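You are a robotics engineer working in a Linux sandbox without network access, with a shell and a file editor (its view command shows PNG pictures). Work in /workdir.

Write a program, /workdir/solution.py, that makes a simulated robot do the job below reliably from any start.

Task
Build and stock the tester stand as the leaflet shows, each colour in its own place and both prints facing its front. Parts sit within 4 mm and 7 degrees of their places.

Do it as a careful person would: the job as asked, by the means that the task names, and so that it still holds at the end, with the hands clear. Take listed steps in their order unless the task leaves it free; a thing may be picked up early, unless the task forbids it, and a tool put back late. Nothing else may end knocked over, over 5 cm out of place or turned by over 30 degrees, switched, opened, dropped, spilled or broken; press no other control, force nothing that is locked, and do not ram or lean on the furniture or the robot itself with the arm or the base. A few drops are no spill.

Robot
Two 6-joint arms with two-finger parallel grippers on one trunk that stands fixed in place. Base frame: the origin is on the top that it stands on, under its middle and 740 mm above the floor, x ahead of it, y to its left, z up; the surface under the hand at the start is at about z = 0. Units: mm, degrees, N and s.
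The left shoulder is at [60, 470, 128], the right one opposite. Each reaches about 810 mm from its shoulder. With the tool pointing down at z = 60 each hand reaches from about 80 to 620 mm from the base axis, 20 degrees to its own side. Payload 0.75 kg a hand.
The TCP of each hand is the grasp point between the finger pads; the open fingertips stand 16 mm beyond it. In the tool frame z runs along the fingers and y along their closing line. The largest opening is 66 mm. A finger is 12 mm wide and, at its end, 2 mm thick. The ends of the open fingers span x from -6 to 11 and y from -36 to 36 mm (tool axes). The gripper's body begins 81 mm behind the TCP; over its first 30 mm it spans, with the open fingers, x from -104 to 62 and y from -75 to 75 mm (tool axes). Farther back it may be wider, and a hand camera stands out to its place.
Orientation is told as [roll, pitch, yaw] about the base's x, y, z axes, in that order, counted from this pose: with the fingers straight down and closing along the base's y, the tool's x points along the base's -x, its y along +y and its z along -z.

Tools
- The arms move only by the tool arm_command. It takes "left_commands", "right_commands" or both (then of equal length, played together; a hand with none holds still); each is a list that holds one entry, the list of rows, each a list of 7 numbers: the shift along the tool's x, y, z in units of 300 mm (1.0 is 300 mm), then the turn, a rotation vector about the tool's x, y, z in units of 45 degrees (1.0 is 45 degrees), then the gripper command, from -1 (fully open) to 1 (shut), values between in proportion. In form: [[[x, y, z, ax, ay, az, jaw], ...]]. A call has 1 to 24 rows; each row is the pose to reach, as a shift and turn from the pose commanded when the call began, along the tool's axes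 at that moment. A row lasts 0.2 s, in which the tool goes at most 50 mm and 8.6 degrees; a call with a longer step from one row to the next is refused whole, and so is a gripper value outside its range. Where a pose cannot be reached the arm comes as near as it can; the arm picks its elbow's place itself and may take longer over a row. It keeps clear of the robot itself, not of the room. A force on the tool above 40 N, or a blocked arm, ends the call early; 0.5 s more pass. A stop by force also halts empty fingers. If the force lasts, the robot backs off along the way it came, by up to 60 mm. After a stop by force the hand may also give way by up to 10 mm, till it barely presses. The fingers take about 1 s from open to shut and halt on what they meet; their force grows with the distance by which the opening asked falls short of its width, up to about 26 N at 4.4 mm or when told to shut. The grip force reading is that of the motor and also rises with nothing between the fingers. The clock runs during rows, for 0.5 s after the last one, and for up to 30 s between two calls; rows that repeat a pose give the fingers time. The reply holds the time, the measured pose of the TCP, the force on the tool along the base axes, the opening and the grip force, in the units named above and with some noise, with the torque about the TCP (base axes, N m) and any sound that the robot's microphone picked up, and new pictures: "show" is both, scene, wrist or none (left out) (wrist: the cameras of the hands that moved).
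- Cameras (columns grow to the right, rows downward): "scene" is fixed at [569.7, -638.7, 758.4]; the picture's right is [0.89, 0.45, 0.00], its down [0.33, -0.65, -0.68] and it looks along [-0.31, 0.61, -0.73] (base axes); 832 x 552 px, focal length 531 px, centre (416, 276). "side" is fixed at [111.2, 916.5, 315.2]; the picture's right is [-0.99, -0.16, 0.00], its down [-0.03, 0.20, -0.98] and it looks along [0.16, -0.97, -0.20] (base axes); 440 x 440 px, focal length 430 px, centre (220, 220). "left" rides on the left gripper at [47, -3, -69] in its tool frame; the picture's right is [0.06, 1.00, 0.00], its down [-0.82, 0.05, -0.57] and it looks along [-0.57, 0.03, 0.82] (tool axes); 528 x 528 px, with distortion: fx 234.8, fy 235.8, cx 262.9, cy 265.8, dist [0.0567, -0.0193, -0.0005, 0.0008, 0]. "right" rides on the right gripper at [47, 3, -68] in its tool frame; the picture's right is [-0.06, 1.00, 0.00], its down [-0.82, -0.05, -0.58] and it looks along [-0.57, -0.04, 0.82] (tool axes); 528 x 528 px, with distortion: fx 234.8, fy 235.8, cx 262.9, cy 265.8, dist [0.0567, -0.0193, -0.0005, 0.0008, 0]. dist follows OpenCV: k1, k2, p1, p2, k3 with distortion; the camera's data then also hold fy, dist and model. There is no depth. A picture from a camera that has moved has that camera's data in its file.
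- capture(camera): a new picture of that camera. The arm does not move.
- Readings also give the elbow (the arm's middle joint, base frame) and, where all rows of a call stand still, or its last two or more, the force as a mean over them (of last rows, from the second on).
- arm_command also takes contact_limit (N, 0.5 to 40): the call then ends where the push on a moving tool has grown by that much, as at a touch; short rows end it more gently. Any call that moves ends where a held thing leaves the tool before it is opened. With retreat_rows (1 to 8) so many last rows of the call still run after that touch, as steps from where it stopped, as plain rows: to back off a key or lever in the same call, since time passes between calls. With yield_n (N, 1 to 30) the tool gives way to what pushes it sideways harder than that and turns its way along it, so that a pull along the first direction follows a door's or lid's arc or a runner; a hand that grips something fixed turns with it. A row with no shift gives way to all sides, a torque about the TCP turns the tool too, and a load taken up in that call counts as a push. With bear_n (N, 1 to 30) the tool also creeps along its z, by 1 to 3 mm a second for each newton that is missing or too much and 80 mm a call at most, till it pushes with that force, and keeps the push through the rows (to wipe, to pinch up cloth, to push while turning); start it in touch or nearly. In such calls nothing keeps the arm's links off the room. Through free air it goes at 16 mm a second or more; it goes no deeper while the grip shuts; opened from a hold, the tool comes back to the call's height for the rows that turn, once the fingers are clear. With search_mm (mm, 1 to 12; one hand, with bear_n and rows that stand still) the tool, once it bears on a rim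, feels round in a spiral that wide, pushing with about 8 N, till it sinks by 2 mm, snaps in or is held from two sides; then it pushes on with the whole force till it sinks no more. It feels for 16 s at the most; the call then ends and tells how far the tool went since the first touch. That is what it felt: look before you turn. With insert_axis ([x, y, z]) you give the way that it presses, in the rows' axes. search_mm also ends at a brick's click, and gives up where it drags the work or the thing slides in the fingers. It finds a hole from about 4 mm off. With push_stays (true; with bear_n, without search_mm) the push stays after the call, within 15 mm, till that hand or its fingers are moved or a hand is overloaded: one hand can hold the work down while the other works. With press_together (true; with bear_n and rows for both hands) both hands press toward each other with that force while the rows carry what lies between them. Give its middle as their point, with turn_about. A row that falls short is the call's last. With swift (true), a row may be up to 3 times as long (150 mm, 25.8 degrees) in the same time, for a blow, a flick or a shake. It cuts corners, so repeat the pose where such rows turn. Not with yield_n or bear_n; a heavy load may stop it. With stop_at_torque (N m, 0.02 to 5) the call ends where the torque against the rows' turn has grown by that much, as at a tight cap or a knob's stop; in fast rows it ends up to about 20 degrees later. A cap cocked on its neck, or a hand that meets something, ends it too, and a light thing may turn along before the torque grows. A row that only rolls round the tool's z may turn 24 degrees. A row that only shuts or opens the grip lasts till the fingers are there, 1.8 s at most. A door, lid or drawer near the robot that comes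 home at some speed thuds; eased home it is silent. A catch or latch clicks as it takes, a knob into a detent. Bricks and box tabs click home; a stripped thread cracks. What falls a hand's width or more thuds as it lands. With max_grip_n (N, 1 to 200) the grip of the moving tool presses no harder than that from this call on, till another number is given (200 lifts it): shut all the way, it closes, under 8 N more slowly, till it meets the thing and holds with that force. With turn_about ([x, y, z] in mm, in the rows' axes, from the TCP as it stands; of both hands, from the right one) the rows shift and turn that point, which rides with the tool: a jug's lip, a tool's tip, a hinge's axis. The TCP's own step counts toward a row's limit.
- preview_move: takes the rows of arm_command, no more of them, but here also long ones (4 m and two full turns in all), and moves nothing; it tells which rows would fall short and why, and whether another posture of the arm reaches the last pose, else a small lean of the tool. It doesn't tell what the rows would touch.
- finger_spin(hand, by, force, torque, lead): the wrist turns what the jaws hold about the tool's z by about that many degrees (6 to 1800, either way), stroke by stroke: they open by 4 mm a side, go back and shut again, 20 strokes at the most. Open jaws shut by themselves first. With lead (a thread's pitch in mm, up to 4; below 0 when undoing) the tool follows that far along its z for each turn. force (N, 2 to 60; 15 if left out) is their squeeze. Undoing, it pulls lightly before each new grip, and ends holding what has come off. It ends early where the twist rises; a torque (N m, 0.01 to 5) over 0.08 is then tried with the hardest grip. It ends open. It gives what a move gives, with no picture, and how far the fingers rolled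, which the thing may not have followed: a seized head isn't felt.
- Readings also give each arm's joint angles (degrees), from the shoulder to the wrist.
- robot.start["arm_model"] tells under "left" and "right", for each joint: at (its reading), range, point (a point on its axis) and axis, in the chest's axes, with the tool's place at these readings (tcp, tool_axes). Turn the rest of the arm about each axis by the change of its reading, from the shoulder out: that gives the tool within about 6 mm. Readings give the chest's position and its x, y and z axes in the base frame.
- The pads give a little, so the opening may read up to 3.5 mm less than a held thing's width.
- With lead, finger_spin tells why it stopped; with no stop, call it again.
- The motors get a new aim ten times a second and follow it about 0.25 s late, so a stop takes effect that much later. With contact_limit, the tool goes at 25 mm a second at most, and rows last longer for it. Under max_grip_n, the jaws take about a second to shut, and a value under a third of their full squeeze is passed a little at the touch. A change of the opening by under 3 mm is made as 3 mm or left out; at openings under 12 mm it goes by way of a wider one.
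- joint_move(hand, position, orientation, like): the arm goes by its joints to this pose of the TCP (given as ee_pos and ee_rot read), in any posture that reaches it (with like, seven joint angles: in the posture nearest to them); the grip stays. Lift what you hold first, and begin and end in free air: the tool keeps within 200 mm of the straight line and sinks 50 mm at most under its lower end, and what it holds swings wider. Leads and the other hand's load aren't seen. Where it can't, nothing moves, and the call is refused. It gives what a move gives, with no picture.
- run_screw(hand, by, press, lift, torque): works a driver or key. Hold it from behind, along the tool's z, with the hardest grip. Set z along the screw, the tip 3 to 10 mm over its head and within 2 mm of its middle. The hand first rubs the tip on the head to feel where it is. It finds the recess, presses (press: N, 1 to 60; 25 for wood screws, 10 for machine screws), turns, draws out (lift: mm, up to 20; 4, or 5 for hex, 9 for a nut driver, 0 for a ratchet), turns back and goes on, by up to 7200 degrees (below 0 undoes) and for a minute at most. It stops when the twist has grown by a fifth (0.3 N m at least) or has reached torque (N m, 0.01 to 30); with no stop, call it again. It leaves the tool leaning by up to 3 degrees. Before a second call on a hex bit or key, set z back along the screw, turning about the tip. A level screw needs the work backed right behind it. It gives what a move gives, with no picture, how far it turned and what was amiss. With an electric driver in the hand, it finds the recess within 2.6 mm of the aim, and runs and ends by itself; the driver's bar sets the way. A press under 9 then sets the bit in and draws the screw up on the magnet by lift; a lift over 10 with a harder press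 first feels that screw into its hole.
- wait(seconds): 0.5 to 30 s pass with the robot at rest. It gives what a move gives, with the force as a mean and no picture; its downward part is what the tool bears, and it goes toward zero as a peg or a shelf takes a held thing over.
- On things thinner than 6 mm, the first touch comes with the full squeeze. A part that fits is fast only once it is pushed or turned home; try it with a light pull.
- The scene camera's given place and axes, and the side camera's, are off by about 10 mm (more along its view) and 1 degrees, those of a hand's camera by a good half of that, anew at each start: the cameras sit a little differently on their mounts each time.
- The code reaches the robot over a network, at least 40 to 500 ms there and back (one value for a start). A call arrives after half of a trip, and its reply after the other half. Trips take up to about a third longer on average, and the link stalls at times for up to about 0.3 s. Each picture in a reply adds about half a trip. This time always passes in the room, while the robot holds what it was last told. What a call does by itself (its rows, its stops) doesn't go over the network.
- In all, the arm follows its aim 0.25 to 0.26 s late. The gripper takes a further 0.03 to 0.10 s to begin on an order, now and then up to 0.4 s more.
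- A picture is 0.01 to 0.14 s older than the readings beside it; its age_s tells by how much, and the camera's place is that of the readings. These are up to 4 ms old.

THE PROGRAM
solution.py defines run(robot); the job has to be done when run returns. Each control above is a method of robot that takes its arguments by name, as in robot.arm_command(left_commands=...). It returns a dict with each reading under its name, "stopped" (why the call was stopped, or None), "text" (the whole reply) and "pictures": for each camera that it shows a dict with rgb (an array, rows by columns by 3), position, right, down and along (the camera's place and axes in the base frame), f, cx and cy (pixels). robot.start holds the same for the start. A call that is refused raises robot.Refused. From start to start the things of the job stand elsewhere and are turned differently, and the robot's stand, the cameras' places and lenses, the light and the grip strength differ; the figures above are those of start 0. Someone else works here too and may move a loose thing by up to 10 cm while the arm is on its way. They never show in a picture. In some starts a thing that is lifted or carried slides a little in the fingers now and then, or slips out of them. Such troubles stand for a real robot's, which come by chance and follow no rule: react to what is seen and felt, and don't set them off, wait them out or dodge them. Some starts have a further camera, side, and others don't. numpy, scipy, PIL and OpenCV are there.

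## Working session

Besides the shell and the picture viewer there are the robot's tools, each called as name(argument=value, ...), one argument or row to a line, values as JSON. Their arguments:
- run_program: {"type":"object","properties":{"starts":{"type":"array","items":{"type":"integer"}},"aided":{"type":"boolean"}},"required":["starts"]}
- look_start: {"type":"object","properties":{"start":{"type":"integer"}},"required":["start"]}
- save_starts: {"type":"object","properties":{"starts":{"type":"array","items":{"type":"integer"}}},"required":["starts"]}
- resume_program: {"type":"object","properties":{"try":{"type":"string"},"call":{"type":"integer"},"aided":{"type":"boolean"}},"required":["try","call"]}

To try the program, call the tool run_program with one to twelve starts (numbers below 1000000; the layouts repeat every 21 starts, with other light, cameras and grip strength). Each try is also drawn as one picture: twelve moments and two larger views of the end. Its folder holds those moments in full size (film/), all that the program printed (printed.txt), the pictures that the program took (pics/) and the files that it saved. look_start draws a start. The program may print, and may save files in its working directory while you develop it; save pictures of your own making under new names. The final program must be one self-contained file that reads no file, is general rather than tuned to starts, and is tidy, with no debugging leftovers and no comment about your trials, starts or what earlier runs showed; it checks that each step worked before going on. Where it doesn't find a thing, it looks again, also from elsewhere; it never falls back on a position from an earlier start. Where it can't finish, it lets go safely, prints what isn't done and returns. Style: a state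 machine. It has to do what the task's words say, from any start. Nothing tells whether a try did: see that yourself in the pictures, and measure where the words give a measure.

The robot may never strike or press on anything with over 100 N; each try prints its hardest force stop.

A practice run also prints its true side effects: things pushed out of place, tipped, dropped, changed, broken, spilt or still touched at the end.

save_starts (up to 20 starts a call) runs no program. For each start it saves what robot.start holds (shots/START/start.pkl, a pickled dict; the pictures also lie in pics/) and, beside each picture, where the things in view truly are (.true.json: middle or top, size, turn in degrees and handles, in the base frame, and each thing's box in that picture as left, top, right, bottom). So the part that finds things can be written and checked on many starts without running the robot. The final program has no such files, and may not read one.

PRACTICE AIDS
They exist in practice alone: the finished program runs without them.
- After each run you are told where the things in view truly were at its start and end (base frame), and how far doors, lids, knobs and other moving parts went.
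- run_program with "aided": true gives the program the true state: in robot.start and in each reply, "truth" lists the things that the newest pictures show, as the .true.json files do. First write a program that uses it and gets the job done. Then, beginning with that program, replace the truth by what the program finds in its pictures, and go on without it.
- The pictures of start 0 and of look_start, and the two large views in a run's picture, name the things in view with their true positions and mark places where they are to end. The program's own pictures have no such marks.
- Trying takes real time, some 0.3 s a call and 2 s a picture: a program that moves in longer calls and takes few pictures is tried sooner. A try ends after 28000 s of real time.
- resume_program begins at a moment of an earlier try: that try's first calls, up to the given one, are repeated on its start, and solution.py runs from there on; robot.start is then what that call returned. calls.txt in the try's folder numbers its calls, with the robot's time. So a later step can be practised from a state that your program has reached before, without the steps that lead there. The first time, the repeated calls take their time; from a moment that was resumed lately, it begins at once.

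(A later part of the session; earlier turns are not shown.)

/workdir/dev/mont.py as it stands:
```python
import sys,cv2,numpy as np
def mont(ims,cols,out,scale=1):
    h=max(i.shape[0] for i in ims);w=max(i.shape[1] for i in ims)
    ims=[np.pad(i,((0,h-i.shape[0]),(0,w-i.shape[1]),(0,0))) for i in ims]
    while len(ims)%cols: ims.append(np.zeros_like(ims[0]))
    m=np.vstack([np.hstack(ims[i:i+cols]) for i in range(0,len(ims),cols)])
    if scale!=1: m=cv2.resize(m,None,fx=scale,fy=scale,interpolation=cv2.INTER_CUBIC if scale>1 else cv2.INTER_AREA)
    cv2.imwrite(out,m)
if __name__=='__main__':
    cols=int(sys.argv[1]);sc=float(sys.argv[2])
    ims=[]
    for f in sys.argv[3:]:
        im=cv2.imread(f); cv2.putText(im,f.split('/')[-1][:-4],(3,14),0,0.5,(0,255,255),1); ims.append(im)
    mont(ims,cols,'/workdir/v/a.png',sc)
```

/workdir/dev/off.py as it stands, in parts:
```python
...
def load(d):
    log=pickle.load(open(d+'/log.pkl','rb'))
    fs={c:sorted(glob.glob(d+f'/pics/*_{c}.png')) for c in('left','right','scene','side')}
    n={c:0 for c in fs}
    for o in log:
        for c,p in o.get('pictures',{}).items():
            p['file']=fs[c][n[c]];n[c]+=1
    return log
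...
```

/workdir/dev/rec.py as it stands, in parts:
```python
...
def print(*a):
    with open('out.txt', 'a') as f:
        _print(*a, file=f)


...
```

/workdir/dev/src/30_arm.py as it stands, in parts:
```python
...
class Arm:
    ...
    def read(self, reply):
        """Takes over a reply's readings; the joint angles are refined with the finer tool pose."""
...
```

run_program(
  starts=[21,22,26,28,29,30,32,33,36,37,41,38],
  aided=true,
)

```text
start 21: the program ran to its end; ended at 1223 s after 540 calls; force stops 0; side effects: none; picture: runs/020_start21/film.png
truly, at the start (base frame, mm): tester plinth middle [319.0, 80.0, 11.0], turned 166.0 degrees; side panel middle [266.0, 340.0, 38.0], turned -90.0 degrees; side panel middle [266.0, 260.0, 38.0], turned -90.0 degrees; header card middle [431.0, 300.0, 72.0], turned -90.0 degrees; front strip middle [356.0, 300.0, 22.0], turned -90.0 degrees; lipstick deck middle [430.0, -257.0, 17.0], turned -105.0 degrees; beige lipstick middle [410.0, -76.0, 37.0], turned 106.0 degrees; pink lipstick middle [154.0, -94.0, 37.0], turned -122.0 degrees; orange lipstick middle [129.0, -136.0, 37.0], turned -53.0 degrees; red lipstick middle [88.0, -274.0, 37.0], turned -135.0 degrees; purple lipstick middle [69.0, -180.0, 37.0], turned -110.0 degrees; brown lipstick middle [221.0, -180.0, 37.0], turned 126.0 degrees; green balm pot middle [584.0, -211.0, 14.0], turned -85.0 degrees; yellow balm pot middle [258.0, -325.0, 14.0], turned 178.0 degrees; blue balm pot middle [314.0, -121.0, 14.0], turned -85.0 degrees; wooden rest middle [430.0, -257.0, 7.0], turned -105.0 degrees
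truly, at the end (base frame, mm): tester plinth middle [322.0, 82.0, 11.0], turned 167.0 degrees; side panel middle [217.0, 87.0, 40.0], turned -13.0 degrees; side panel middle [420.0, 41.0, 40.0], turned 167.0 degrees; header card middle [308.0, 19.0, 74.0], turned 167.0 degrees; front strip middle [338.0, 148.0, 30.0], turned 167.0 degrees; lipstick deck middle [319.0, 64.0, 65.0], turned -13.0 degrees; beige lipstick middle [395.0, 47.0, 54.0], turned 167.0 degrees; pink lipstick middle [364.0, 54.0, 54.0], turned 167.0 degrees; orange lipstick middle [334.0, 60.0, 54.0], turned -103.0 degrees; red lipstick middle [304.0, 68.0, 54.0], turned -13.0 degrees; purple lipstick middle [274.0, 75.0, 54.0], turned -11.0 degrees; brown lipstick middle [242.0, 81.0, 54.0], turned -13.0 degrees; green balm pot middle [397.0, 103.0, 30.0], turned -62.0 degrees; yellow balm pot middle [331.0, 118.0, 30.0], turned 80.0 degrees; blue balm pot middle [264.0, 133.0, 30.0], turned -96.0 degrees; round overcap middle [256.0, 577.0, 15.0], turned -90.0 degrees
calls 541 pictures 141 cpu 132 t 1222.5

start 22: the program ran to its end; ended at 903 s after 324 calls; force stops 0; side effects: none; picture: runs/020_start22/film.png
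truly, at the start (base frame, mm): tester plinth middle [275.0, 40.0, 11.0], turned -13.0 degrees; side panel middle [166.0, 340.0, 38.0], turned -90.0 degrees; side panel middle [166.0, 260.0, 38.0], turned -90.0 degrees; header card middle [331.0, 300.0, 72.0], turned -90.0 degrees; front strip middle [256.0, 300.0, 22.0], turned -90.0 degrees; lipstick deck middle [361.0, -197.0, 17.0], turned -89.0 degrees; beige lipstick middle [188.0, -279.0, 37.0], turned 98.0 degrees; pink lipstick middle [278.0, -224.0, 37.0], turned -51.0 degrees; orange lipstick middle [227.0, -307.0, 37.0], turned 58.0 degrees; red lipstick middle [103.0, 58.0, 37.0], turned 70.0 degrees; purple lipstick middle [71.0, -131.0, 37.0], turned -102.0 degrees; brown lipstick middle [162.0, -88.0, 37.0], turned 88.0 degrees; green balm pot middle [454.0, -348.0, 14.0], turned 123.0 degrees; yellow balm pot middle [141.0, -186.0, 14.0], turned -1.0 degrees; blue balm pot middle [309.0, -386.0, 14.0], turned -37.0 degrees; wooden rest middle [361.0, -197.0, 7.0], turned -89.0 degrees
truly, at the end (base frame, mm): tester plinth middle [274.0, 41.0, 11.0], turned -13.0 degrees; side panel middle [207.0, 264.0, 19.0], turned -144.0 degrees; side panel middle [177.0, 81.0, 40.0], turned 167.0 degrees; header card middle [331.0, 300.0, 72.0], turned -90.0 degrees; front strip middle [256.0, 300.0, 22.0], turned -90.0 degrees; lipstick deck middle [361.0, -197.0, 17.0], turned -89.0 degrees; beige lipstick middle [188.0, -279.0, 37.0], turned 98.0 degrees; pink lipstick middle [278.0, -224.0, 37.0], turned -51.0 degrees; orange lipstick middle [227.0, -307.0, 37.0], turned 58.0 degrees; red lipstick middle [103.0, 58.0, 37.0], turned 70.0 degrees; purple lipstick middle [71.0, -131.0, 37.0], turned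 -102.0 degrees; brown lipstick middle [162.0, -88.0, 37.0], turned 88.0 degrees; green balm pot middle [454.0, -348.0, 14.0], turned 123.0 degrees; yellow balm pot middle [141.0, -186.0, 14.0], turned -1.0 degrees; blue balm pot middle [309.0, -386.0, 14.0], turned -37.0 degrees; round overcap middle [268.0, 582.0, 15.0], turned -90.0 degrees
calls 325 pictures 140 cpu 103 t 902.9

start 26: the program ran to its end; ended at 1281 s after 512 calls; force stops 0; side effects: none; picture: runs/020_start26/film.png
truly, at the start (base frame, mm): tester plinth middle [311.0, -60.0, 11.0], turned -90.0 degrees; side panel middle [266.0, 240.0, 38.0], turned -90.0 degrees; side panel middle [266.0, 160.0, 38.0], turned -90.0 degrees; header card middle [431.0, 200.0, 72.0], turned -90.0 degrees; front strip middle [356.0, 200.0, 22.0], turned -90.0 degrees; lipstick deck middle [375.0, -333.0, 17.0], turned -95.0 degrees; beige lipstick middle [214.0, -206.0, 37.0], turned -44.0 degrees; pink lipstick middle [114.0, -195.0, 37.0], turned -171.0 degrees; orange lipstick middle [443.0, -135.0, 37.0], turned 106.0 degrees; red lipstick middle [262.0, -207.0, 37.0], turned -162.0 degrees; purple lipstick middle [430.0, -88.0, 37.0], turned 154.0 degrees; brown lipstick middle [533.0, -419.0, 37.0], turned -178.0 degrees; green balm pot middle [364.0, -527.0, 14.0], turned 20.0 degrees; yellow balm pot middle [214.0, -411.0, 14.0], turned -77.0 degrees; blue balm pot middle [283.0, -280.0, 14.0], turned -173.0 degrees; gold pump middle [409.0, 560.0, 51.0], turned -90.0 degrees
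truly, at the end (base frame, mm): tester plinth middle [311.0, -59.0, 11.0], turned -89.0 degrees; side panel middle [328.0, 45.0, 40.0], turned -89.0 degrees; side panel middle [331.0, -163.0, 40.0], turned 91.0 degrees; header card middle [376.0, -58.0, 74.0], turned -89.0 degrees; front strip middle [244.0, -60.0, 30.0], turned -89.0 degrees; lipstick deck middle [330.0, -58.0, 65.0], turned 91.0 degrees; beige lipstick middle [329.0, 19.0, 54.0], turned 1.0 degrees; pink lipstick middle [328.0, -13.0, 54.0], turned -89.0 degrees; orange lipstick middle [329.0, -43.0, 54.0], turned -179.0 degrees; red lipstick middle [330.0, -74.0, 54.0], turned 91.0 degrees; purple lipstick middle [331.0, -104.0, 54.0], turned 91.0 degrees; brown lipstick middle [331.0, -135.0, 54.0], turned -179.0 degrees; green balm pot middle [273.0, 9.0, 30.0], turned 124.0 degrees; yellow balm pot middle [274.0, -59.0, 30.0], turned -92.0 degrees; blue balm pot middle [274.0, -127.0, 30.0], turned -128.0 degrees; gold pump middle [265.0, 560.0, 51.0], turned -90.0 degrees
calls 513 pictures 128 cpu 108 t 1280.8

start 28: the program ran to its end; ended at 1684 s after 651 calls; force stops 0; side effects: none; picture: runs/020_start28/film.png
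truly, at the start (base frame, mm): tester plinth middle [237.0, 27.0, 11.0], turned 119.0 degrees; side panel middle [266.0, 340.0, 38.0], turned -90.0 degrees; side panel middle [266.0, 260.0, 38.0], turned -90.0 degrees; header card middle [431.0, 300.0, 72.0], turned -90.0 degrees; front strip middle [356.0, 300.0, 22.0], turned -90.0 degrees; lipstick deck middle [451.0, -195.0, 17.0], turned -90.0 degrees; beige lipstick middle [317.0, -391.0, 37.0], turned 50.0 degrees; pink lipstick middle [198.0, -280.0, 37.0], turned -10.0 degrees; orange lipstick middle [222.0, -170.0, 37.0], turned 59.0 degrees; red lipstick middle [395.0, -78.0, 37.0], turned 105.0 degrees; purple lipstick middle [194.0, -228.0, 37.0], turned 94.0 degrees; brown lipstick middle [281.0, -282.0, 37.0], turned 97.0 degrees; green balm pot middle [295.0, -225.0, 14.0], turned -38.0 degrees; yellow balm pot middle [109.0, -246.0, 14.0], turned -104.0 degrees; blue balm pot middle [525.0, -304.0, 14.0], turned 12.0 degrees; wooden rest middle [451.0, -195.0, 7.0], turned -90.0 degrees
truly, at the end (base frame, mm): tester plinth middle [237.0, 27.0, 11.0], turned 119.0 degrees; side panel middle [172.0, 109.0, 40.0], turned -61.0 degrees; side panel middle [272.0, -73.0, 40.0], turned -61.0 degrees; header card middle [308.0, 288.0, 32.0], turned -90.0 degrees; front strip middle [356.0, 300.0, 22.0], turned -90.0 degrees; lipstick deck middle [222.0, 18.0, 65.0], turned 119.0 degrees; beige lipstick middle [260.0, -50.0, 54.0], turned 119.0 degrees; pink lipstick middle [244.0, -22.0, 54.0], turned -61.0 degrees; orange lipstick middle [230.0, 5.0, 54.0], turned 29.0 degrees; red lipstick middle [215.0, 31.0, 54.0], turned 29.0 degrees; purple lipstick middle [200.0, 59.0, 54.0], turned 29.0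 degrees; brown lipstick middle [185.0, 87.0, 54.0], turned -61.0 degrees; green balm pot middle [303.0, -15.0, 30.0], turned 22.0 degrees; yellow balm pot middle [271.0, 45.0, 30.0], turned -74.0 degrees; blue balm pot middle [238.0, 105.0, 30.0], turned 41.0 degrees; round overcap middle [256.0, 577.0, 15.0], turned -90.0 degrees
calls 652 pictures 213 cpu 154 t 1683.9

start 29: the program ran to its end; ended at 1131 s after 493 calls; force stops 0; side effects: none; picture: runs/020_start29/film.png
truly, at the start (base frame, mm): tester plinth middle [360.0, -19.0, 11.0], turned -13.0 degrees; side panel middle [266.0, 240.0, 38.0], turned -90.0 degrees; side panel middle [266.0, 160.0, 38.0], turned -90.0 degrees; header card middle [431.0, 200.0, 72.0], turned -90.0 degrees; front strip middle [356.0, 200.0, 22.0], turned -90.0 degrees; lipstick deck middle [451.0, -295.0, 17.0], turned -90.0 degrees; beige lipstick middle [288.0, -308.0, 37.0], turned 93.0 degrees; pink lipstick middle [154.0, -132.0, 37.0], turned 80.0 degrees; orange lipstick middle [533.0, -312.0, 37.0], turned 81.0 degrees; red lipstick middle [141.0, -259.0, 37.0], turned 66.0 degrees; purple lipstick middle [329.0, -379.0, 37.0], turned 140.0 degrees; brown lipstick middle [283.0, -150.0, 37.0], turned 56.0 degrees; green balm pot middle [459.0, -485.0, 14.0], turned -5.0 degrees; yellow balm pot middle [180.0, -359.0, 14.0], turned 3.0 degrees; blue balm pot middle [344.0, -218.0, 14.0], turned 144.0 degrees; leaflet middle [606.0, -56.0, 133.0], turned -89.0 degrees
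truly, at the end (base frame, mm): tester plinth middle [361.0, -21.0, 11.0], turned -13.0 degrees; side panel middle [264.0, 20.0, 40.0], turned -13.0 degrees; side panel middle [466.0, -26.0, 40.0], turned -13.0 degrees; header card middle [431.0, 200.0, 72.0], turned -90.0 degrees; front strip middle [356.0, 200.0, 22.0], turned -90.0 degrees; lipstick deck middle [366.0, -3.0, 65.0], turned -13.0 degrees; beige lipstick middle [291.0, 14.0, 54.0], turned -103.0 degrees; pink lipstick middle [321.0, 7.0, 54.0], turned 77.0 degrees; orange lipstick middle [351.0, 1.0, 54.0], turned 77.0 degrees; red lipstick middle [381.0, -6.0, 54.0], turned -13.0 degrees; purple lipstick middle [412.0, -13.0, 54.0], turned -13.0 degrees; brown lipstick middle [442.0, -20.0, 54.0], turned 77.0 degrees; green balm pot middle [287.0, -42.0, 30.0], turned 151.0 degrees; yellow balm pot middle [180.0, -359.0, 14.0], turned 3.0 degrees; blue balm pot middle [344.0, -218.0, 14.0], turned 144.0 degrees; gold pump middle [265.0, 560.0, 51.0], turned -90.0 degrees
calls 494 pictures 154 cpu 105 t 1131.0

start 30: the program ran to its end; ended at 1129 s after 493 calls; force stops 0; side effects: none; picture: runs/020_start30/film.png
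truly, at the start (base frame, mm): tester plinth middle [221.0, 67.0, 11.0], turned 16.0 degrees; side panel middle [166.0, 340.0, 38.0], turned -90.0 degrees; side panel middle [166.0, 260.0, 38.0], turned -90.0 degrees; header card middle [331.0, 300.0, 72.0], turned -90.0 degrees; front strip middle [256.0, 300.0, 22.0], turned -90.0 degrees; lipstick deck middle [365.0, -192.0, 17.0], turned -85.0 degrees; beige lipstick middle [205.0, -274.0, 37.0], turned -5.0 degrees; pink lipstick middle [0.0, -270.0, 37.0], turned 155.0 degrees; orange lipstick middle [384.0, -344.0, 37.0], turned -16.0 degrees; red lipstick middle [394.0, 49.0, 37.0], turned -32.0 degrees; purple lipstick middle [263.0, -298.0, 37.0], turned -108.0 degrees; brown lipstick middle [64.0, -101.0, 37.0], turned 166.0 degrees; green balm pot middle [202.0, -412.0, 14.0], turned 109.0 degrees; yellow balm pot middle [132.0, -163.0, 14.0], turned -40.0 degrees; blue balm pot middle [36.0, -196.0, 14.0], turned -80.0 degrees; wooden rest middle [365.0, -192.0, 7.0], turned -85.0 degrees
truly, at the end (base frame, mm): tester plinth middle [221.0, 69.0, 11.0], turned 16.0 degrees; side panel middle [316.0, 115.0, 40.0], turned 16.0 degrees; side panel middle [116.0, 58.0, 40.0], turned 16.0 degrees; header card middle [205.0, 129.0, 74.0], turned 16.0 degrees; front strip middle [239.0, 4.0, 30.0], turned 16.0 degrees; lipstick deck middle [217.0, 87.0, 65.0], turned -164.0 degrees; beige lipstick middle [142.0, 66.0, 54.0], turned 106.0 degrees; pink lipstick middle [172.0, 75.0, 54.0], turned -74.0 degrees; orange lipstick middle [201.0, 83.0, 54.0], turned -165.0 degrees; red lipstick middle [232.0, 90.0, 54.0], turned -74.0 degrees; purple lipstick middle [260.0, 100.0, 54.0], turned 106.0 degrees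; brown lipstick middle [291.0, 109.0, 54.0], turned 16.0 degrees; green balm pot middle [166.0, 14.0, 30.0], turned 5.0 degrees; yellow balm pot middle [232.0, 33.0, 30.0], turned 51.0 degrees; blue balm pot middle [296.0, 51.0, 30.0], turned -79.0 degrees; round overcap middle [268.0, 582.0, 15.0], turned -90.0 degrees
calls 494 pictures 121 cpu 106 t 1128.8

start 32: the program ran to its end; ended at 1084 s after 479 calls; force stops 0; side effects: none; picture: runs/020_start32/film.png
truly, at the start (base frame, mm): tester plinth middle [271.0, 98.0, 11.0], turned -4.0 degrees; side panel middle [166.0, 340.0, 38.0], turned -90.0 degrees; side panel middle [166.0, 260.0, 38.0], turned -90.0 degrees; header card middle [331.0, 300.0, 72.0], turned -90.0 degrees; front strip middle [256.0, 300.0, 22.0], turned -90.0 degrees; lipstick deck middle [357.0, -201.0, 17.0], turned -88.0 degrees; beige lipstick middle [63.0, -103.0, 37.0], turned 139.0 degrees; pink lipstick middle [201.0, -348.0, 37.0], turned 129.0 degrees; orange lipstick middle [309.0, -42.0, 37.0], turned 156.0 degrees; red lipstick middle [224.0, -15.0, 37.0], turned 20.0 degrees; purple lipstick middle [251.0, -344.0, 37.0], turned -175.0 degrees; brown lipstick middle [163.0, -236.0, 37.0], turned -75.0 degrees; green balm pot middle [176.0, -182.0, 14.0], turned -96.0 degrees; yellow balm pot middle [-21.0, -240.0, 14.0], turned 53.0 degrees; blue balm pot middle [148.0, -301.0, 14.0], turned -80.0 degrees; wooden rest middle [357.0, -201.0, 7.0], turned -88.0 degrees
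truly, at the end (base frame, mm): tester plinth middle [272.0, 97.0, 11.0], turned -4.0 degrees; side panel middle [169.0, 122.0, 40.0], turned -4.0 degrees; side panel middle [377.0, 108.0, 40.0], turned -4.0 degrees; header card middle [277.0, 158.0, 74.0], turned -4.0 degrees; front strip middle [268.0, 29.0, 30.0], turned -4.0 degrees; lipstick deck middle [274.0, 115.0, 65.0], turned 176.0 degrees; beige lipstick middle [196.0, 121.0, 54.0], turned 176.0 degrees; pink lipstick middle [227.0, 119.0, 54.0], turned 176.0 degrees; orange lipstick middle [258.0, 115.0, 54.0], turned 86.0 degrees; red lipstick middle [289.0, 113.0, 54.0], turned -4.0 degrees; purple lipstick middle [320.0, 111.0, 54.0], turned -4.0 degrees; brown lipstick middle [351.0, 109.0, 54.0], turned -4.0 degrees; green balm pot middle [202.0, 64.0, 30.0], turned -85.0 degrees; yellow balm pot middle [270.0, 59.0, 30.0], turned 38.0 degrees; blue balm pot middle [338.0, 55.0, 30.0], turned 79.0 degrees; round overcap middle [268.0, 582.0, 15.0], turned -90.0 degrees
calls 480 pictures 126 cpu 106 t 1083.5

start 33: the program ran to its end; ended at 1086 s after 482 calls; force stops 0; side effects: none; picture: runs/020_start33/film.png
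truly, at the start (base frame, mm): tester plinth middle [257.0, 34.0, 11.0], turned 14.0 degrees; side panel middle [266.0, 340.0, 38.0], turned -90.0 degrees; side panel middle [266.0, 260.0, 38.0], turned -90.0 degrees; header card middle [431.0, 300.0, 72.0], turned -90.0 degrees; front strip middle [356.0, 300.0, 22.0], turned -90.0 degrees; lipstick deck middle [466.0, -207.0, 17.0], turned -90.0 degrees; beige lipstick middle [510.0, -375.0, 37.0], turned 20.0 degrees; pink lipstick middle [366.0, -156.0, 37.0], turned -55.0 degrees; orange lipstick middle [249.0, -198.0, 37.0], turned 44.0 degrees; red lipstick middle [336.0, 190.0, 37.0], turned 150.0 degrees; purple lipstick middle [293.0, -231.0, 37.0], turned 50.0 degrees; brown lipstick middle [139.0, -116.0, 37.0], turned 44.0 degrees; green balm pot middle [473.0, 15.0, 14.0], turned 57.0 degrees; yellow balm pot middle [108.0, -240.0, 14.0], turned -72.0 degrees; blue balm pot middle [308.0, -378.0, 14.0], turned 137.0 degrees; wooden rest middle [466.0, -207.0, 7.0], turned -90.0 degrees
truly, at the end (base frame, mm): tester plinth middle [258.0, 36.0, 11.0], turned 14.0 degrees; side panel middle [153.0, 29.0, 40.0], turned -166.0 degrees; side panel middle [355.0, 79.0, 40.0], turned -166.0 degrees; header card middle [243.0, 99.0, 74.0], turned 14.0 degrees; front strip middle [275.0, -30.0, 30.0], turned 14.0 degrees; lipstick deck middle [254.0, 54.0, 65.0], turned 14.0 degrees; beige lipstick middle [179.0, 36.0, 54.0], turned 104.0 degrees; pink lipstick middle [209.0, 43.0, 54.0], turned 14.0 degrees; orange lipstick middle [239.0, 50.0, 54.0], turned 14.0 degrees; red lipstick middle [270.0, 57.0, 54.0], turned 14.0 degrees; purple lipstick middle [299.0, 66.0, 54.0], turned 14.0 degrees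; brown lipstick middle [329.0, 72.0, 54.0], turned 104.0 degrees; green balm pot middle [201.0, -17.0, 30.0], turned 101.0 degrees; yellow balm pot middle [268.0, 0.0, 30.0], turned 46.0 degrees; blue balm pot middle [334.0, 16.0, 30.0], turned -51.0 degrees; round overcap middle [256.0, 577.0, 15.0], turned -90.0 degrees
calls 483 pictures 121 cpu 96 t 1085.8

start 36: the program ran to its end; ended at 1151 s after 510 calls; force stops 0; side effects: none; picture: runs/020_start36/film.png
truly, at the start (base frame, mm): tester plinth middle [182.0, -24.0, 11.0], turned -70.0 degrees; side panel middle [216.0, 290.0, 38.0], turned -90.0 degrees; side panel middle [216.0, 210.0, 38.0], turned -90.0 degrees; header card middle [381.0, 250.0, 72.0], turned -90.0 degrees; front strip middle [306.0, 250.0, 22.0], turned -90.0 degrees; lipstick deck middle [382.0, -248.0, 17.0], turned -85.0 degrees; beige lipstick middle [97.0, -238.0, 37.0], turned -55.0 degrees; pink lipstick middle [524.0, -338.0, 37.0], turned 80.0 degrees; orange lipstick middle [403.0, -74.0, 37.0], turned 117.0 degrees; red lipstick middle [388.0, 39.0, 37.0], turned 129.0 degrees; purple lipstick middle [244.0, -228.0, 37.0], turned -89.0 degrees; brown lipstick middle [311.0, -235.0, 37.0], turned 5.0 degrees; green balm pot middle [343.0, -55.0, 14.0], turned 65.0 degrees; yellow balm pot middle [312.0, -413.0, 14.0], turned 66.0 degrees; blue balm pot middle [162.0, -238.0, 14.0], turned 56.0 degrees; wooden rest middle [382.0, -248.0, 7.0], turned -85.0 degrees
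truly, at the end (base frame, mm): tester plinth middle [182.0, -24.0, 11.0], turned -70.0 degrees; side panel middle [163.0, 80.0, 40.0], turned -69.0 degrees; side panel middle [235.0, -115.0, 40.0], turned 110.0 degrees; header card middle [242.0, -1.0, 74.0], turned -70.0 degrees; front strip middle [118.0, -48.0, 30.0], turned -69.0 degrees; lipstick deck middle [199.0, -18.0, 65.0], turned -70.0 degrees; beige lipstick middle [172.0, 55.0, 54.0], turned 110.0 degrees; pink lipstick middle [183.0, 26.0, 54.0], turned 110.0 degrees; orange lipstick middle [194.0, -2.0, 54.0], turned 110.0 degrees; red lipstick middle [205.0, -33.0, 54.0], turned 20.0 degrees; purple lipstick middle [216.0, -62.0, 54.0], turned -160.0 degrees; brown lipstick middle [227.0, -90.0, 54.0], turned 20.0 degrees; green balm pot middle [123.0, 27.0, 30.0], turned -64.0 degrees; yellow balm pot middle [146.0, -37.0, 30.0], turned 162.0 degrees; blue balm pot middle [170.0, -101.0, 30.0], turned 92.0 degrees; wooden rest middle [382.0, -248.0, 7.0], turned -85.0 degrees
calls 511 pictures 127 cpu 117 t 1150.5

start 37: the program ran to its end; ended at 1194 s after 452 calls; force stops 0; side effects: none; picture: runs/020_start37/film.png
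truly, at the start (base frame, mm): tester plinth middle [288.0, 5.0, 11.0], turned -87.0 degrees; side panel middle [266.0, 290.0, 38.0], turned -90.0 degrees; side panel middle [266.0, 210.0, 38.0], turned -90.0 degrees; header card middle [431.0, 250.0, 72.0], turned -90.0 degrees; front strip middle [356.0, 250.0, 22.0], turned -90.0 degrees; lipstick deck middle [428.0, -225.0, 17.0], turned -94.0 degrees; beige lipstick middle [195.0, -323.0, 37.0], turned 148.0 degrees; pink lipstick middle [267.0, -282.0, 37.0], turned 91.0 degrees; orange lipstick middle [299.0, -339.0, 37.0], turned 54.0 degrees; red lipstick middle [443.0, -74.0, 37.0], turned -167.0 degrees; purple lipstick middle [229.0, -220.0, 37.0], turned -161.0 degrees; brown lipstick middle [583.0, -262.0, 37.0], turned 78.0 degrees; green balm pot middle [243.0, -162.0, 14.0], turned 106.0 degrees; yellow balm pot middle [460.0, -410.0, 14.0], turned 24.0 degrees; blue balm pot middle [304.0, -201.0, 14.0], turned -177.0 degrees; wooden rest middle [428.0, -225.0, 7.0], turned -94.0 degrees
truly, at the end (base frame, mm): tester plinth middle [288.0, 6.0, 11.0], turned -86.0 degrees; side panel middle [299.0, 111.0, 40.0], turned -86.0 degrees; side panel middle [312.0, -97.0, 40.0], turned 94.0 degrees; header card middle [353.0, 10.0, 74.0], turned -86.0 degrees; front strip middle [220.0, 1.0, 30.0], turned -86.0 degrees; lipstick deck middle [306.0, 7.0, 65.0], turned -87.0 degrees; beige lipstick middle [302.0, 85.0, 54.0], turned -177.0 degrees; pink lipstick middle [304.0, 54.0, 54.0], turned 3.0 degrees; orange lipstick middle [306.0, 23.0, 54.0], turned 93.0 degrees; red lipstick middle [307.0, -8.0, 54.0], turned 93.0 degrees; purple lipstick middle [309.0, -38.0, 54.0], turned -177.0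 degrees; brown lipstick middle [310.0, -71.0, 54.0], turned -87.0 degrees; green balm pot middle [246.0, 72.0, 30.0], turned 34.0 degrees; yellow balm pot middle [250.0, 3.0, 30.0], turned 119.0 degrees; blue balm pot middle [254.0, -65.0, 30.0], turned -145.0 degrees; round overcap middle [256.0, 527.0, 15.0], turned -90.0 degrees
calls 453 pictures 122 cpu 107 t 1193.8

start 41: the program ran to its end; ended at 918 s after 282 calls; force stops 0; side effects: none; picture: runs/020_start41/film.png
truly, at the start (base frame, mm): tester plinth middle [363.0, 11.0, 11.0], turned -86.0 degrees; side panel middle [216.0, 290.0, 38.0], turned -90.0 degrees; side panel middle [216.0, 210.0, 38.0], turned -90.0 degrees; header card middle [381.0, 250.0, 72.0], turned -90.0 degrees; front strip middle [306.0, 250.0, 22.0], turned -90.0 degrees; lipstick deck middle [401.0, -245.0, 17.0], turned -90.0 degrees; beige lipstick middle [286.0, -282.0, 37.0], turned 87.0 degrees; pink lipstick middle [202.0, -17.0, 37.0], turned 46.0 degrees; orange lipstick middle [250.0, 22.0, 37.0], turned 37.0 degrees; red lipstick middle [7.0, -235.0, 37.0], turned 173.0 degrees; purple lipstick middle [240.0, -127.0, 37.0], turned -3.0 degrees; brown lipstick middle [193.0, -303.0, 37.0], turned 50.0 degrees; green balm pot middle [232.0, -379.0, 14.0], turned -53.0 degrees; yellow balm pot middle [195.0, -180.0, 14.0], turned 108.0 degrees; blue balm pot middle [326.0, -360.0, 14.0], turned 153.0 degrees; leaflet middle [569.0, -35.0, 133.0], turned -90.0 degrees
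truly, at the end (base frame, mm): tester plinth middle [363.0, 11.0, 11.0], turned -86.0 degrees; side panel middle [216.0, 290.0, 38.0], turned -90.0 degrees; side panel middle [216.0, 210.0, 38.0], turned -90.0 degrees; header card middle [381.0, 250.0, 72.0], turned -90.0 degrees; front strip middle [306.0, 250.0, 22.0], turned -90.0 degrees; lipstick deck middle [401.0, -245.0, 17.0], turned -90.0 degrees; beige lipstick middle [286.0, -282.0, 37.0], turned 87.0 degrees; pink lipstick middle [202.0, -17.0, 37.0], turned 46.0 degrees; orange lipstick middle [250.0, 22.0, 37.0], turned 37.0 degrees; red lipstick middle [7.0, -235.0, 37.0], turned 173.0 degrees; purple lipstick middle [240.0, -127.0, 37.0], turned -3.0 degrees; brown lipstick middle [193.0, -303.0, 37.0], turned 50.0 degrees; green balm pot middle [232.0, -379.0, 14.0], turned -53.0 degrees; yellow balm pot middle [195.0, -180.0, 14.0], turned 108.0 degrees; blue balm pot middle [326.0, -360.0, 14.0], turned 153.0 degrees; round overcap middle [262.0, 531.0, 15.0], turned -90.0 degrees
calls 283 pictures 131 cpu 112 t 917.7

start 38: the program ran to its end; ended at 1244 s after 508 calls; force stops 0; side effects: none; picture: runs/020_start38/film.png
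truly, at the start (base frame, mm): tester plinth middle [292.0, 41.0, 11.0], turned -92.0 degrees; side panel middle [266.0, 340.0, 38.0], turned -90.0 degrees; side panel middle [266.0, 260.0, 38.0], turned -90.0 degrees; header card middle [431.0, 300.0, 72.0], turned -90.0 degrees; front strip middle [356.0, 300.0, 22.0], turned -90.0 degrees; lipstick deck middle [460.0, -141.0, 17.0], turned -95.0 degrees; beige lipstick middle [388.0, -257.0, 37.0], turned -119.0 degrees; pink lipstick middle [434.0, -316.0, 37.0], turned -148.0 degrees; orange lipstick middle [277.0, -286.0, 37.0], turned 58.0 degrees; red lipstick middle [362.0, -192.0, 37.0], turned -91.0 degrees; purple lipstick middle [108.0, -96.0, 37.0], turned 150.0 degrees; brown lipstick middle [106.0, -52.0, 37.0], turned 118.0 degrees; green balm pot middle [120.0, -288.0, 14.0], turned -41.0 degrees; yellow balm pot middle [291.0, -166.0, 14.0], turned 42.0 degrees; blue balm pot middle [259.0, -349.0, 14.0], turned 34.0 degrees; wooden rest middle [460.0, -141.0, 7.0], turned -95.0 degrees
truly, at the end (base frame, mm): tester plinth middle [292.0, 40.0, 11.0], turned -92.0 degrees; side panel middle [315.0, 143.0, 40.0], turned 88.0 degrees; side panel middle [306.0, -64.0, 40.0], turned 88.0 degrees; header card middle [354.0, 37.0, 74.0], turned -92.0 degrees; front strip middle [225.0, 43.0, 30.0], turned -92.0 degrees; lipstick deck middle [311.0, 40.0, 65.0], turned 87.0 degrees; beige lipstick middle [314.0, 118.0, 54.0], turned 87.0 degrees; pink lipstick middle [313.0, 86.0, 54.0], turned -93.0 degrees; orange lipstick middle [312.0, 55.0, 54.0], turned 178.0 degrees; red lipstick middle [310.0, 25.0, 54.0], turned 87.0 degrees; purple lipstick middle [309.0, -6.0, 54.0], turned 177.0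 degrees; brown lipstick middle [307.0, -38.0, 54.0], turned -93.0 degrees; green balm pot middle [258.0, 110.0, 30.0], turned 32.0 degrees; yellow balm pot middle [254.0, 42.0, 30.0], turned 84.0 degrees; blue balm pot middle [252.0, -26.0, 30.0], turned 91.0 degrees; round overcap middle [256.0, 577.0, 15.0], turned -90.0 degrees
calls 509 pictures 122 cpu 95 t 1243.9
```

```bash
cd /workdir; for d in runs/020_*; do echo "#### $d"; grep -E '^[a-z ]+: |Trace|Error|^Not done|^search call' $d/out.txt | cut -c1-170 | uniq -c | head -12; done; sed -n '/== second/,$p' runs/020_start22/out.txt | head -12;  sed -n '/== header/,$p' runs/020_start28/out.txt | head -12
```

```text
#### runs/020_start21
      1 survey: not found yet: red lipstick
#### runs/020_start22
      1 carry: the left arm was stopped: stopped in row 5 (left hand): the held thing left the tool; the commanded pose is now the measured one
      8 search: the second side panel is not to be found
      1 Not done: second side panel, lipstick deck, beige lipstick, pink lipstick, orange lipstick, red lipstick, purple lipstick, brown lipstick, green balm pot, yellow balm pot
#### runs/020_start26
#### runs/020_start28
      1 carry: the right arm was stopped: stopped in row 4 (right hand): the held thing left the tool; the commanded pose is now the measured one
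      1 search call 143 [('lip', 447, -191)]
      1 carry: the left arm was stopped: stopped in row 5 (left hand): the held thing left the tool; the commanded pose is now the measured one
      8 search: the header card is not to be found
      1 Not done: header card, front strip.
#### runs/020_start29
      1 approach: the yellow balm pot is not where it was
      1 search call 368 [('yel', 186, -358)]
      1 approach: the yellow balm pot is not where it was
      1 search call 385 [('yel', 186, -358)]
      1 approach: the yellow balm pot is not where it was
      1 search call 403 [('yel', 186, -358)]
      1 approach: the yellow balm pot is not where it was
      1 search call 421 [('yel', 186, -358)]
      1 approach: the yellow balm pot is not where it was
      1 search call 439 [('yel', 186, -358)]
      1 approach: the yellow balm pot is not where it was
      1 search call 455 [('yel', 186, -358)]
#### runs/020_start30
#### runs/020_start32
#### runs/020_start33
#### runs/020_start36
#### runs/020_start37
#### runs/020_start38
#### runs/020_start41
      1 choose: no grip takes the first side panel to its seat
      8 search: the first side panel is not to be found
      1 Not done: first side panel, second side panel, lipstick deck, beige lipstick, pink lipstick, orange lipstick, red lipstick, purple lipstick, brown lipstick, green balm po
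== second side panel left cost 0.1 tilt 0 [ 0.  0. 40.] seat call 92
 pre [ 1.31  0.6  -0.73 -0.3 ] 0.77 82
 pre [ 0.07  0.07 -0.49  0.22] 0.73 98
 pre [-0.23 -0.3  -0.3   0.21] 0.73 91
 grasp gap 4.7 [-0.71  0.23  0.09]
carry: the left arm was stopped: stopped in row 5 (left hand): the held thing left the tool; the commanded pose is now the measured one
search: the second side panel is not to be found
search: the second side panel is not to be found
search: the second side panel is not to be found
search: the second side panel is not to be found
search: the second side panel is not to be found
search: the second side panel is not to be found
== header card left cost 0.1 tilt 0 [  0.   0. 115.] seat call 416
 pre [ 0.16 -0.13 -0.27  0.13] 0.67 65
 pre [-0.13 -0.02 -0.36 -0.  ] 0.69 60
 pre [ 0.63 -0.05  0.04  0.06] 0.75 41
 grasp gap 2.8 [ 0.34 -0.62  0.35]
carry: the left arm was stopped: stopped in row 5 (left hand): the held thing left the tool; the commanded pose is now the measured one
  cpu search 8
search: the header card is not to be found
  cpu search 8
search: the header card is not to be found
  cpu search 10
search: the header card is not to be found
```

```bash
cd /workdir && for d in runs/020_*; do echo "#### $d"; sed -n '/== header/,$p' $d/out.txt | grep -E 'hand|sink|seated' | head -7 | cut -c1-200; done
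```

```text
#### runs/020_start21
 hand [ 1.11 -0.26 -0.81 -0.11 -0.42 -0.13] 0.63 55 gap 3.1
 sink 20.9(-6.2,1.0) 21.3(-1.3,1.4) 17.0(2.2,5.1) 17.1(2.7,4.3) 16.7(1.8,2.7) 9.1(0.5,-0.6) 1.0(0.3,0.0) 0.9(0.3,2.0)
 seated [0.39 0.07 0.7  0.72 0.58 1.5 ] 0.61 84
 hand [ 0.3  -0.32 -0.48 -0.35 -0.18  0.04] 0.49 35 gap 2.9
 sink 10.1(5.3,-0.1) 9.1(-1.0,0.7) 5.1(-1.1,0.1) -0.6(-0.6,0.3) -1.0(-0.8,0.6)
 seated [-0.04  0.5   0.36  1.5   0.76  0.92] 0.58 88
 seated [ 0.63  0.17 -0.54 -0.14  0.33  1.47] 0.64 67
#### runs/020_start22
#### runs/020_start26
 hand [ 1.44 -0.2  -1.03 -0.08 -0.59 -0.02] 0.67 103 gap 3.0
 sink 14.1(-5.4,-0.8) 13.7(1.9,0.4) 6.6(1.4,-0.0) -0.5(1.2,0.5) -0.1(1.9,1.3)
 seated [-0.02  0.18  0.27 -0.15  0.49  0.11] 0.75 91
 hand [ 0.24 -0.52  0.45 -1.05  0.1  -0.01] 0.69 65 gap 2.7
 sink 10.4(-4.4,-0.3) 9.2(0.9,0.3) 3.1(1.1,0.1) 1.2(1.1,0.4) 1.2(1.2,0.3)
 seated [0.98 3.51 2.94 7.96 1.06 0.47] 0.79 87
 seated [ 0.54  0.27  0.41 -0.54 -0.47  0.22] 0.83 29
#### runs/020_start28
carry: the left arm was stopped: stopped in row 5 (left hand): the held thing left the tool; the commanded pose is now the measured one
#### runs/020_start29
#### runs/020_start30
 hand [ 0.02  0.36 -6.73  0.1  -0.01  0.08] 0.89 42 gap 3.1
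 sink 15.4(-5.3,1.5) 13.1(-0.7,0.1) 7.8(-0.5,0.5) -0.2(-0.5,0.1) -1.6(-1.5,-3.1)
 seated [ 0.7  -1.54  1.9   0.09 -0.07  0.18] 0.74 92
 hand [ 0.41  0.06 -4.    0.18 -0.46 -0.07] 0.46 40 gap 2.9
 sink 7.8(3.7,-0.4) 8.0(-1.9,-0.4) 5.6(-2.0,-0.2) -2.0(-1.1,-0.7) -2.3(-1.1,-1.0)
 seated [-0.1   0.7   2.04  1.99  0.44  0.05] 0.67 79
 seated [  0.22  -0.36   5.09 -18.52  -1.93  -0.29] 0.49 79
#### runs/020_start32
 hand [ 0.05 -0.21 -5.55  0.01 -0.02  0.05] 0.41 45 gap 2.9
 sink 15.3(-5.3,0.8) 13.3(-1.0,-0.1) 7.1(-0.6,-0.6) -0.1(1.8,-0.3) -0.0(2.1,-1.7)
 seated [ 0.28 -0.26  0.47  2.19  0.39  0.06] 0.74 98
 hand [ 0.64 -0.6  -7.54 -0.77 -0.48  0.17] 0.37 68 gap 2.9
 sink 9.6(5.3,0.8) 7.5(-1.2,0.3) 6.0(-1.2,0.2) -0.4(-0.3,-0.2) -0.5(-0.2,-0.4)
 seated [-0.44 -0.66  6.68  1.16  4.57  0.45] 0.70 71
 seated [-0.11 -0.15  1.11  0.31 -0.2   0.94] 0.81 32
#### runs/020_start33
 hand [ 0.5  -0.44  0.44 -0.36 -0.19  0.11] 0.62 34 gap 2.9
 sink 15.1(-4.5,1.1) 14.2(-1.1,0.2) 8.1(-0.8,-0.3) 1.2(-0.6,-1.1) 0.6(-0.7,-2.7)
 seated [ 0.61 -2.03  1.57 -1.77 -0.2   0.35] 0.75 92
 hand [-0.2   0.34 -0.66 -0.23  0.11  0.27] 0.71 23 gap 2.7
 sink 9.1(-4.6,0.1) 7.5(0.2,-0.5) 5.2(0.2,-0.6) 0.3(0.2,-0.8) 0.3(0.3,-0.9)
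 seated [ 0.43 -0.05  0.25  0.14  0.43 -0.39] 0.66 38
 seated [ 0.08 -0.16  0.88  0.46  0.03 -0.24] 0.60 37
#### runs/020_start36
 hand [ 0.66  0.4  -0.56  0.33 -0.24 -0.02] 0.73 31 gap 3.0
 sink 14.2(-6.0,-0.0) 13.4(0.4,0.2) 6.1(0.9,0.6) 0.7(0.8,0.8) 0.7(1.2,0.8)
 seated [-0.53 -1.64  1.1  -1.22 -0.58  0.75] 0.53 92
 hand [ 0.32 -0.12 -0.04  0.23 -0.17 -0.09] 0.62 23 gap 2.9
 sink 8.5(5.0,-0.9) 8.6(-1.0,-1.0) 6.9(-1.4,-1.1) 3.7(-0.4,-0.9) 1.4(0.2,-1.0) 1.3(0.3,-1.0)
 seated [ 0.29  0.07  0.19 -0.12  0.04  0.36] 0.72 39
 seated [-0.39  0.05 -0.4  -0.1  -0.62 -1.63] 0.54 79
#### runs/020_start37
 hand [  0.5    3.71 -14.19   1.53  -0.23   0.14] 0.61 36 gap 3.0
 sink 15.1(-5.5,-0.4) 12.5(-0.2,-0.3) 4.6(0.2,-0.1) 1.2(0.4,0.4) 1.1(0.4,0.8)
 seated [-0.39  0.28 -0.28 -0.44  0.28  0.65] 0.70 94
 hand [-0.05  0.45 -6.84 -0.57  0.08 -0.07] 0.72 24 gap 2.6
 sink 9.7(3.7,-1.1) 9.5(-3.3,-0.7) 6.6(-2.9,1.0) 1.8(-0.7,1.0) -2.1(-0.5,0.1) -4.7(-0.1,0.2) -7.0(0.0,0.2) -7.6(0.1,0.3)
 seated [0.19 4.29 2.48 8.63 1.05 0.8 ] 0.78 87
 seated [-0.05  1.26 -0.3   2.59 -0.68 -0.19] 0.77 88
#### runs/020_start38
 hand [ 0.1   0.01  0.03  0.05 -0.03  0.04] 0.83 43 gap 2.8
 sink 15.6(-6.1,-0.6) 15.1(-0.7,1.3) 8.1(-0.4,0.4) 0.8(-0.5,-0.1) 0.8(0.3,0.7)
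 seated [-0.28  0.01 -0.58  1.88  0.    0.38] 0.78 91
 hand [-0.22 -0.01  0.45  0.95  0.22  0.27] 0.86 25 gap 2.8
 sink 9.2(3.3,0.6) 10.1(-0.7,-1.3) 7.9(-0.8,-0.3) 3.8(-0.4,-0.2) 0.6(0.4,0.2) 0.2(0.3,0.2)
 seated [ 1.26  1.86  6.34  8.66 -0.24  0.06] 0.79 88
 seated [ 0.29  1.58 -0.4   1.72  0.17  0.15] 0.78 87
#### runs/020_start41
```

```bash
cd /workdir && cat > dev/t_slip.py <<'E'
exec(open('/workdir/dev/off.py').read())
for d in sys.argv[1:]:
    log=pickle.load(open(d+'/log.pkl','rb'))
    for i,o in enumerate(log):
        if o.get('stopped') and 'left the tool' in o['stopped']:
            h='left' if 'left hand' in o['stopped'] else 'right'
            print(d,i,o['tag'],o['stopped'][:18])
            for k in (i-2,i-1,i):
                p=log[k];print('    ',p['tag'],p['t'],p[h+'_ee_pos'],p[h+'_ee_rot'],p[h+'_finger_gap'],len(p['args'][h+'_commands'][0]))
            rows=np.array(o['args'][h+'_commands'][0]);print('    rows',(rows[:6,:3]*300).round().tolist(),(rows[:6,3:6]*45).round().tolist()[-1])
            print('    ',[l for l in o['text'].split('\n') if 'sound' in l or 'heard' in l])
E
python3 dev/t_slip.py runs/01[2-9]* runs/020*
```

```text
runs/019_start7 125 carry lipstick deck stopped in row 4 (
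     grasp lipstick deck 327.5 [449.4, -198.9, 22.2] [-1.6, 1.8, -91.4] 54.5 7
     grasp lipstick deck 329.5 [449.1, -200.1, 47.2] [-1.8, 1.5, -91.3] 54.5 7
     carry lipstick deck 332.1 [440.7, -185.3, 119.4] [-1.4, 2.1, -78.6] 14.3 24
    rows [[1.0, 0.0, -33.0], [0.0, -2.0, -67.0], [10.0, -7.0, -66.0], [20.0, -13.0, -65.0], [30.0, -19.0, -64.0], [40.0, -25.0, -63.0]] [1.0, -0.0, -30.0]
     []
runs/020_start22 101 carry second side panel stopped in row 5 (
     grasp second side panel 258.3 [171.5, 341.2, 54.5] [0.2, -0.4, -4.0] 4.7 7
     grasp second side panel 260.5 [171.2, 340.3, 80.4] [0.3, -0.4, -3.9] 4.7 8
     carry second side panel 262.6 [250.7, 237.6, 132.1] [-0.4, -0.7, 20.5] 0.0 17
    rows [[-20.0, -22.0, -15.0], [-40.0, -44.0, -27.0], [-59.0, -66.0, -37.0], [-79.0, -89.0, -45.0], [-97.0, -111.0, -51.0], [-116.0, -134.0, -54.0]] [0.0, 0.0, -33.0]
     []
runs/020_start28 131 carry lipstick deck stopped in row 4 (
     grasp lipstick deck 344.4 [449.7, -198.0, 22.4] [-1.4, 1.9, -91.3] 55.0 7
     grasp lipstick deck 346.5 [449.0, -199.2, 47.5] [-1.8, 1.6, -91.2] 55.0 7
     carry lipstick deck 349.2 [442.1, -186.8, 118.5] [-1.4, 2.0, -80.4] 13.8 24
    rows [[1.0, 0.0, -33.0], [0.0, -2.0, -67.0], [10.0, -7.0, -66.0], [20.0, -13.0, -65.0], [30.0, -19.0, -64.0], [39.0, -25.0, -63.0]] [1.0, -0.0, -30.0]
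     []
runs/020_start28 425 carry header card stopped in row 5 (
     grasp header card 982.6 [429.6, 301.0, 132.7] [-1.0, 2.3, 90.1] 2.8 7
     grasp header card 984.8 [429.0, 301.0, 159.0] [-0.5, 2.2, 90.1] 2.8 7
     carry header card 989.2 [414.1, 239.8, 208.0] [-1.7, 2.1, 65.5] 0.0 24
    rows [[1.0, 0.0, -28.0], [19.0, 3.0, -31.0], [38.0, 6.0, -33.0], [56.0, 11.0, -35.0], [74.0, 17.0, -38.0], [92.0, 23.0, -40.0]] [-1.0, 0.0, 36.0]
     []
```

```bash
cd /workdir && ls runs/020_start22/film | head -20; ls runs/020_start22/pics | sed -n '45,62p'; python3 - <<'E'
exec(open('/workdir/dev/off.py').read())
ims=[]
for d,tag in (('runs/020_start22','search second side panel'),('runs/020_start28','search header card')):
    log=load(d)
    fs=[p['file'] for o in log if o['tag']==tag for p in o['pictures'].values()][:3]
    ims+=[cv2.imread(f) for f in fs]
    print([t for o in log if o['tag']==tag for t in o.get('truth',[]) if t['name'] in tag][:2])
mont(ims,3,'v/a.png')
E
```

```text
00_0s.png
01_25s.png
02_66s.png
03_96s.png
04_141s.png
05_202s.png
06_283s.png
07_360s.png
08_510s.png
09_633s.png
10_826s.png
11_903s.png
061_right.json
061_right.png
064_right.json
064_right.png
066_right.json
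066_right.png
069_right.json
069_right.png
071_right.json
071_right.png
073_right.json
073_right.png
076_right.json
076_right.png
078_right.json
078_right.png
081_right.json
081_right.png
[{'name': 'side panel', 'centre': [207.0, 264.0, 19.0], 'size': [6.0, 56.0, 68.0], 'yaw': -144.0, 'tilt': 90, 'foot_top_z': [16.0, 22.0]}, {'name': 'side panel', 'centre': [177.0, 81.0, 40.0], 'size': [6.0, 56.0, 68.0], 'yaw': 167.0, 'tilt': 0, 'foot_top_z': [6.0, 74.0]}]
[{'name': 'header card', 'centre': [308.0, 288.0, 32.0], 'size': [170.0, 4.0, 135.0], 'yaw': -90.0, 'tilt': 102, 'foot_top_z': [16.0, 48.0]}, {'name': 'header card', 'centre': [308.0, 288.0, 32.0], 'size': [170.0, 4.0, 135.0], 'yaw': -90.0, 'tilt': 102, 'foot_top_z': [16.0, 48.0]}]
```

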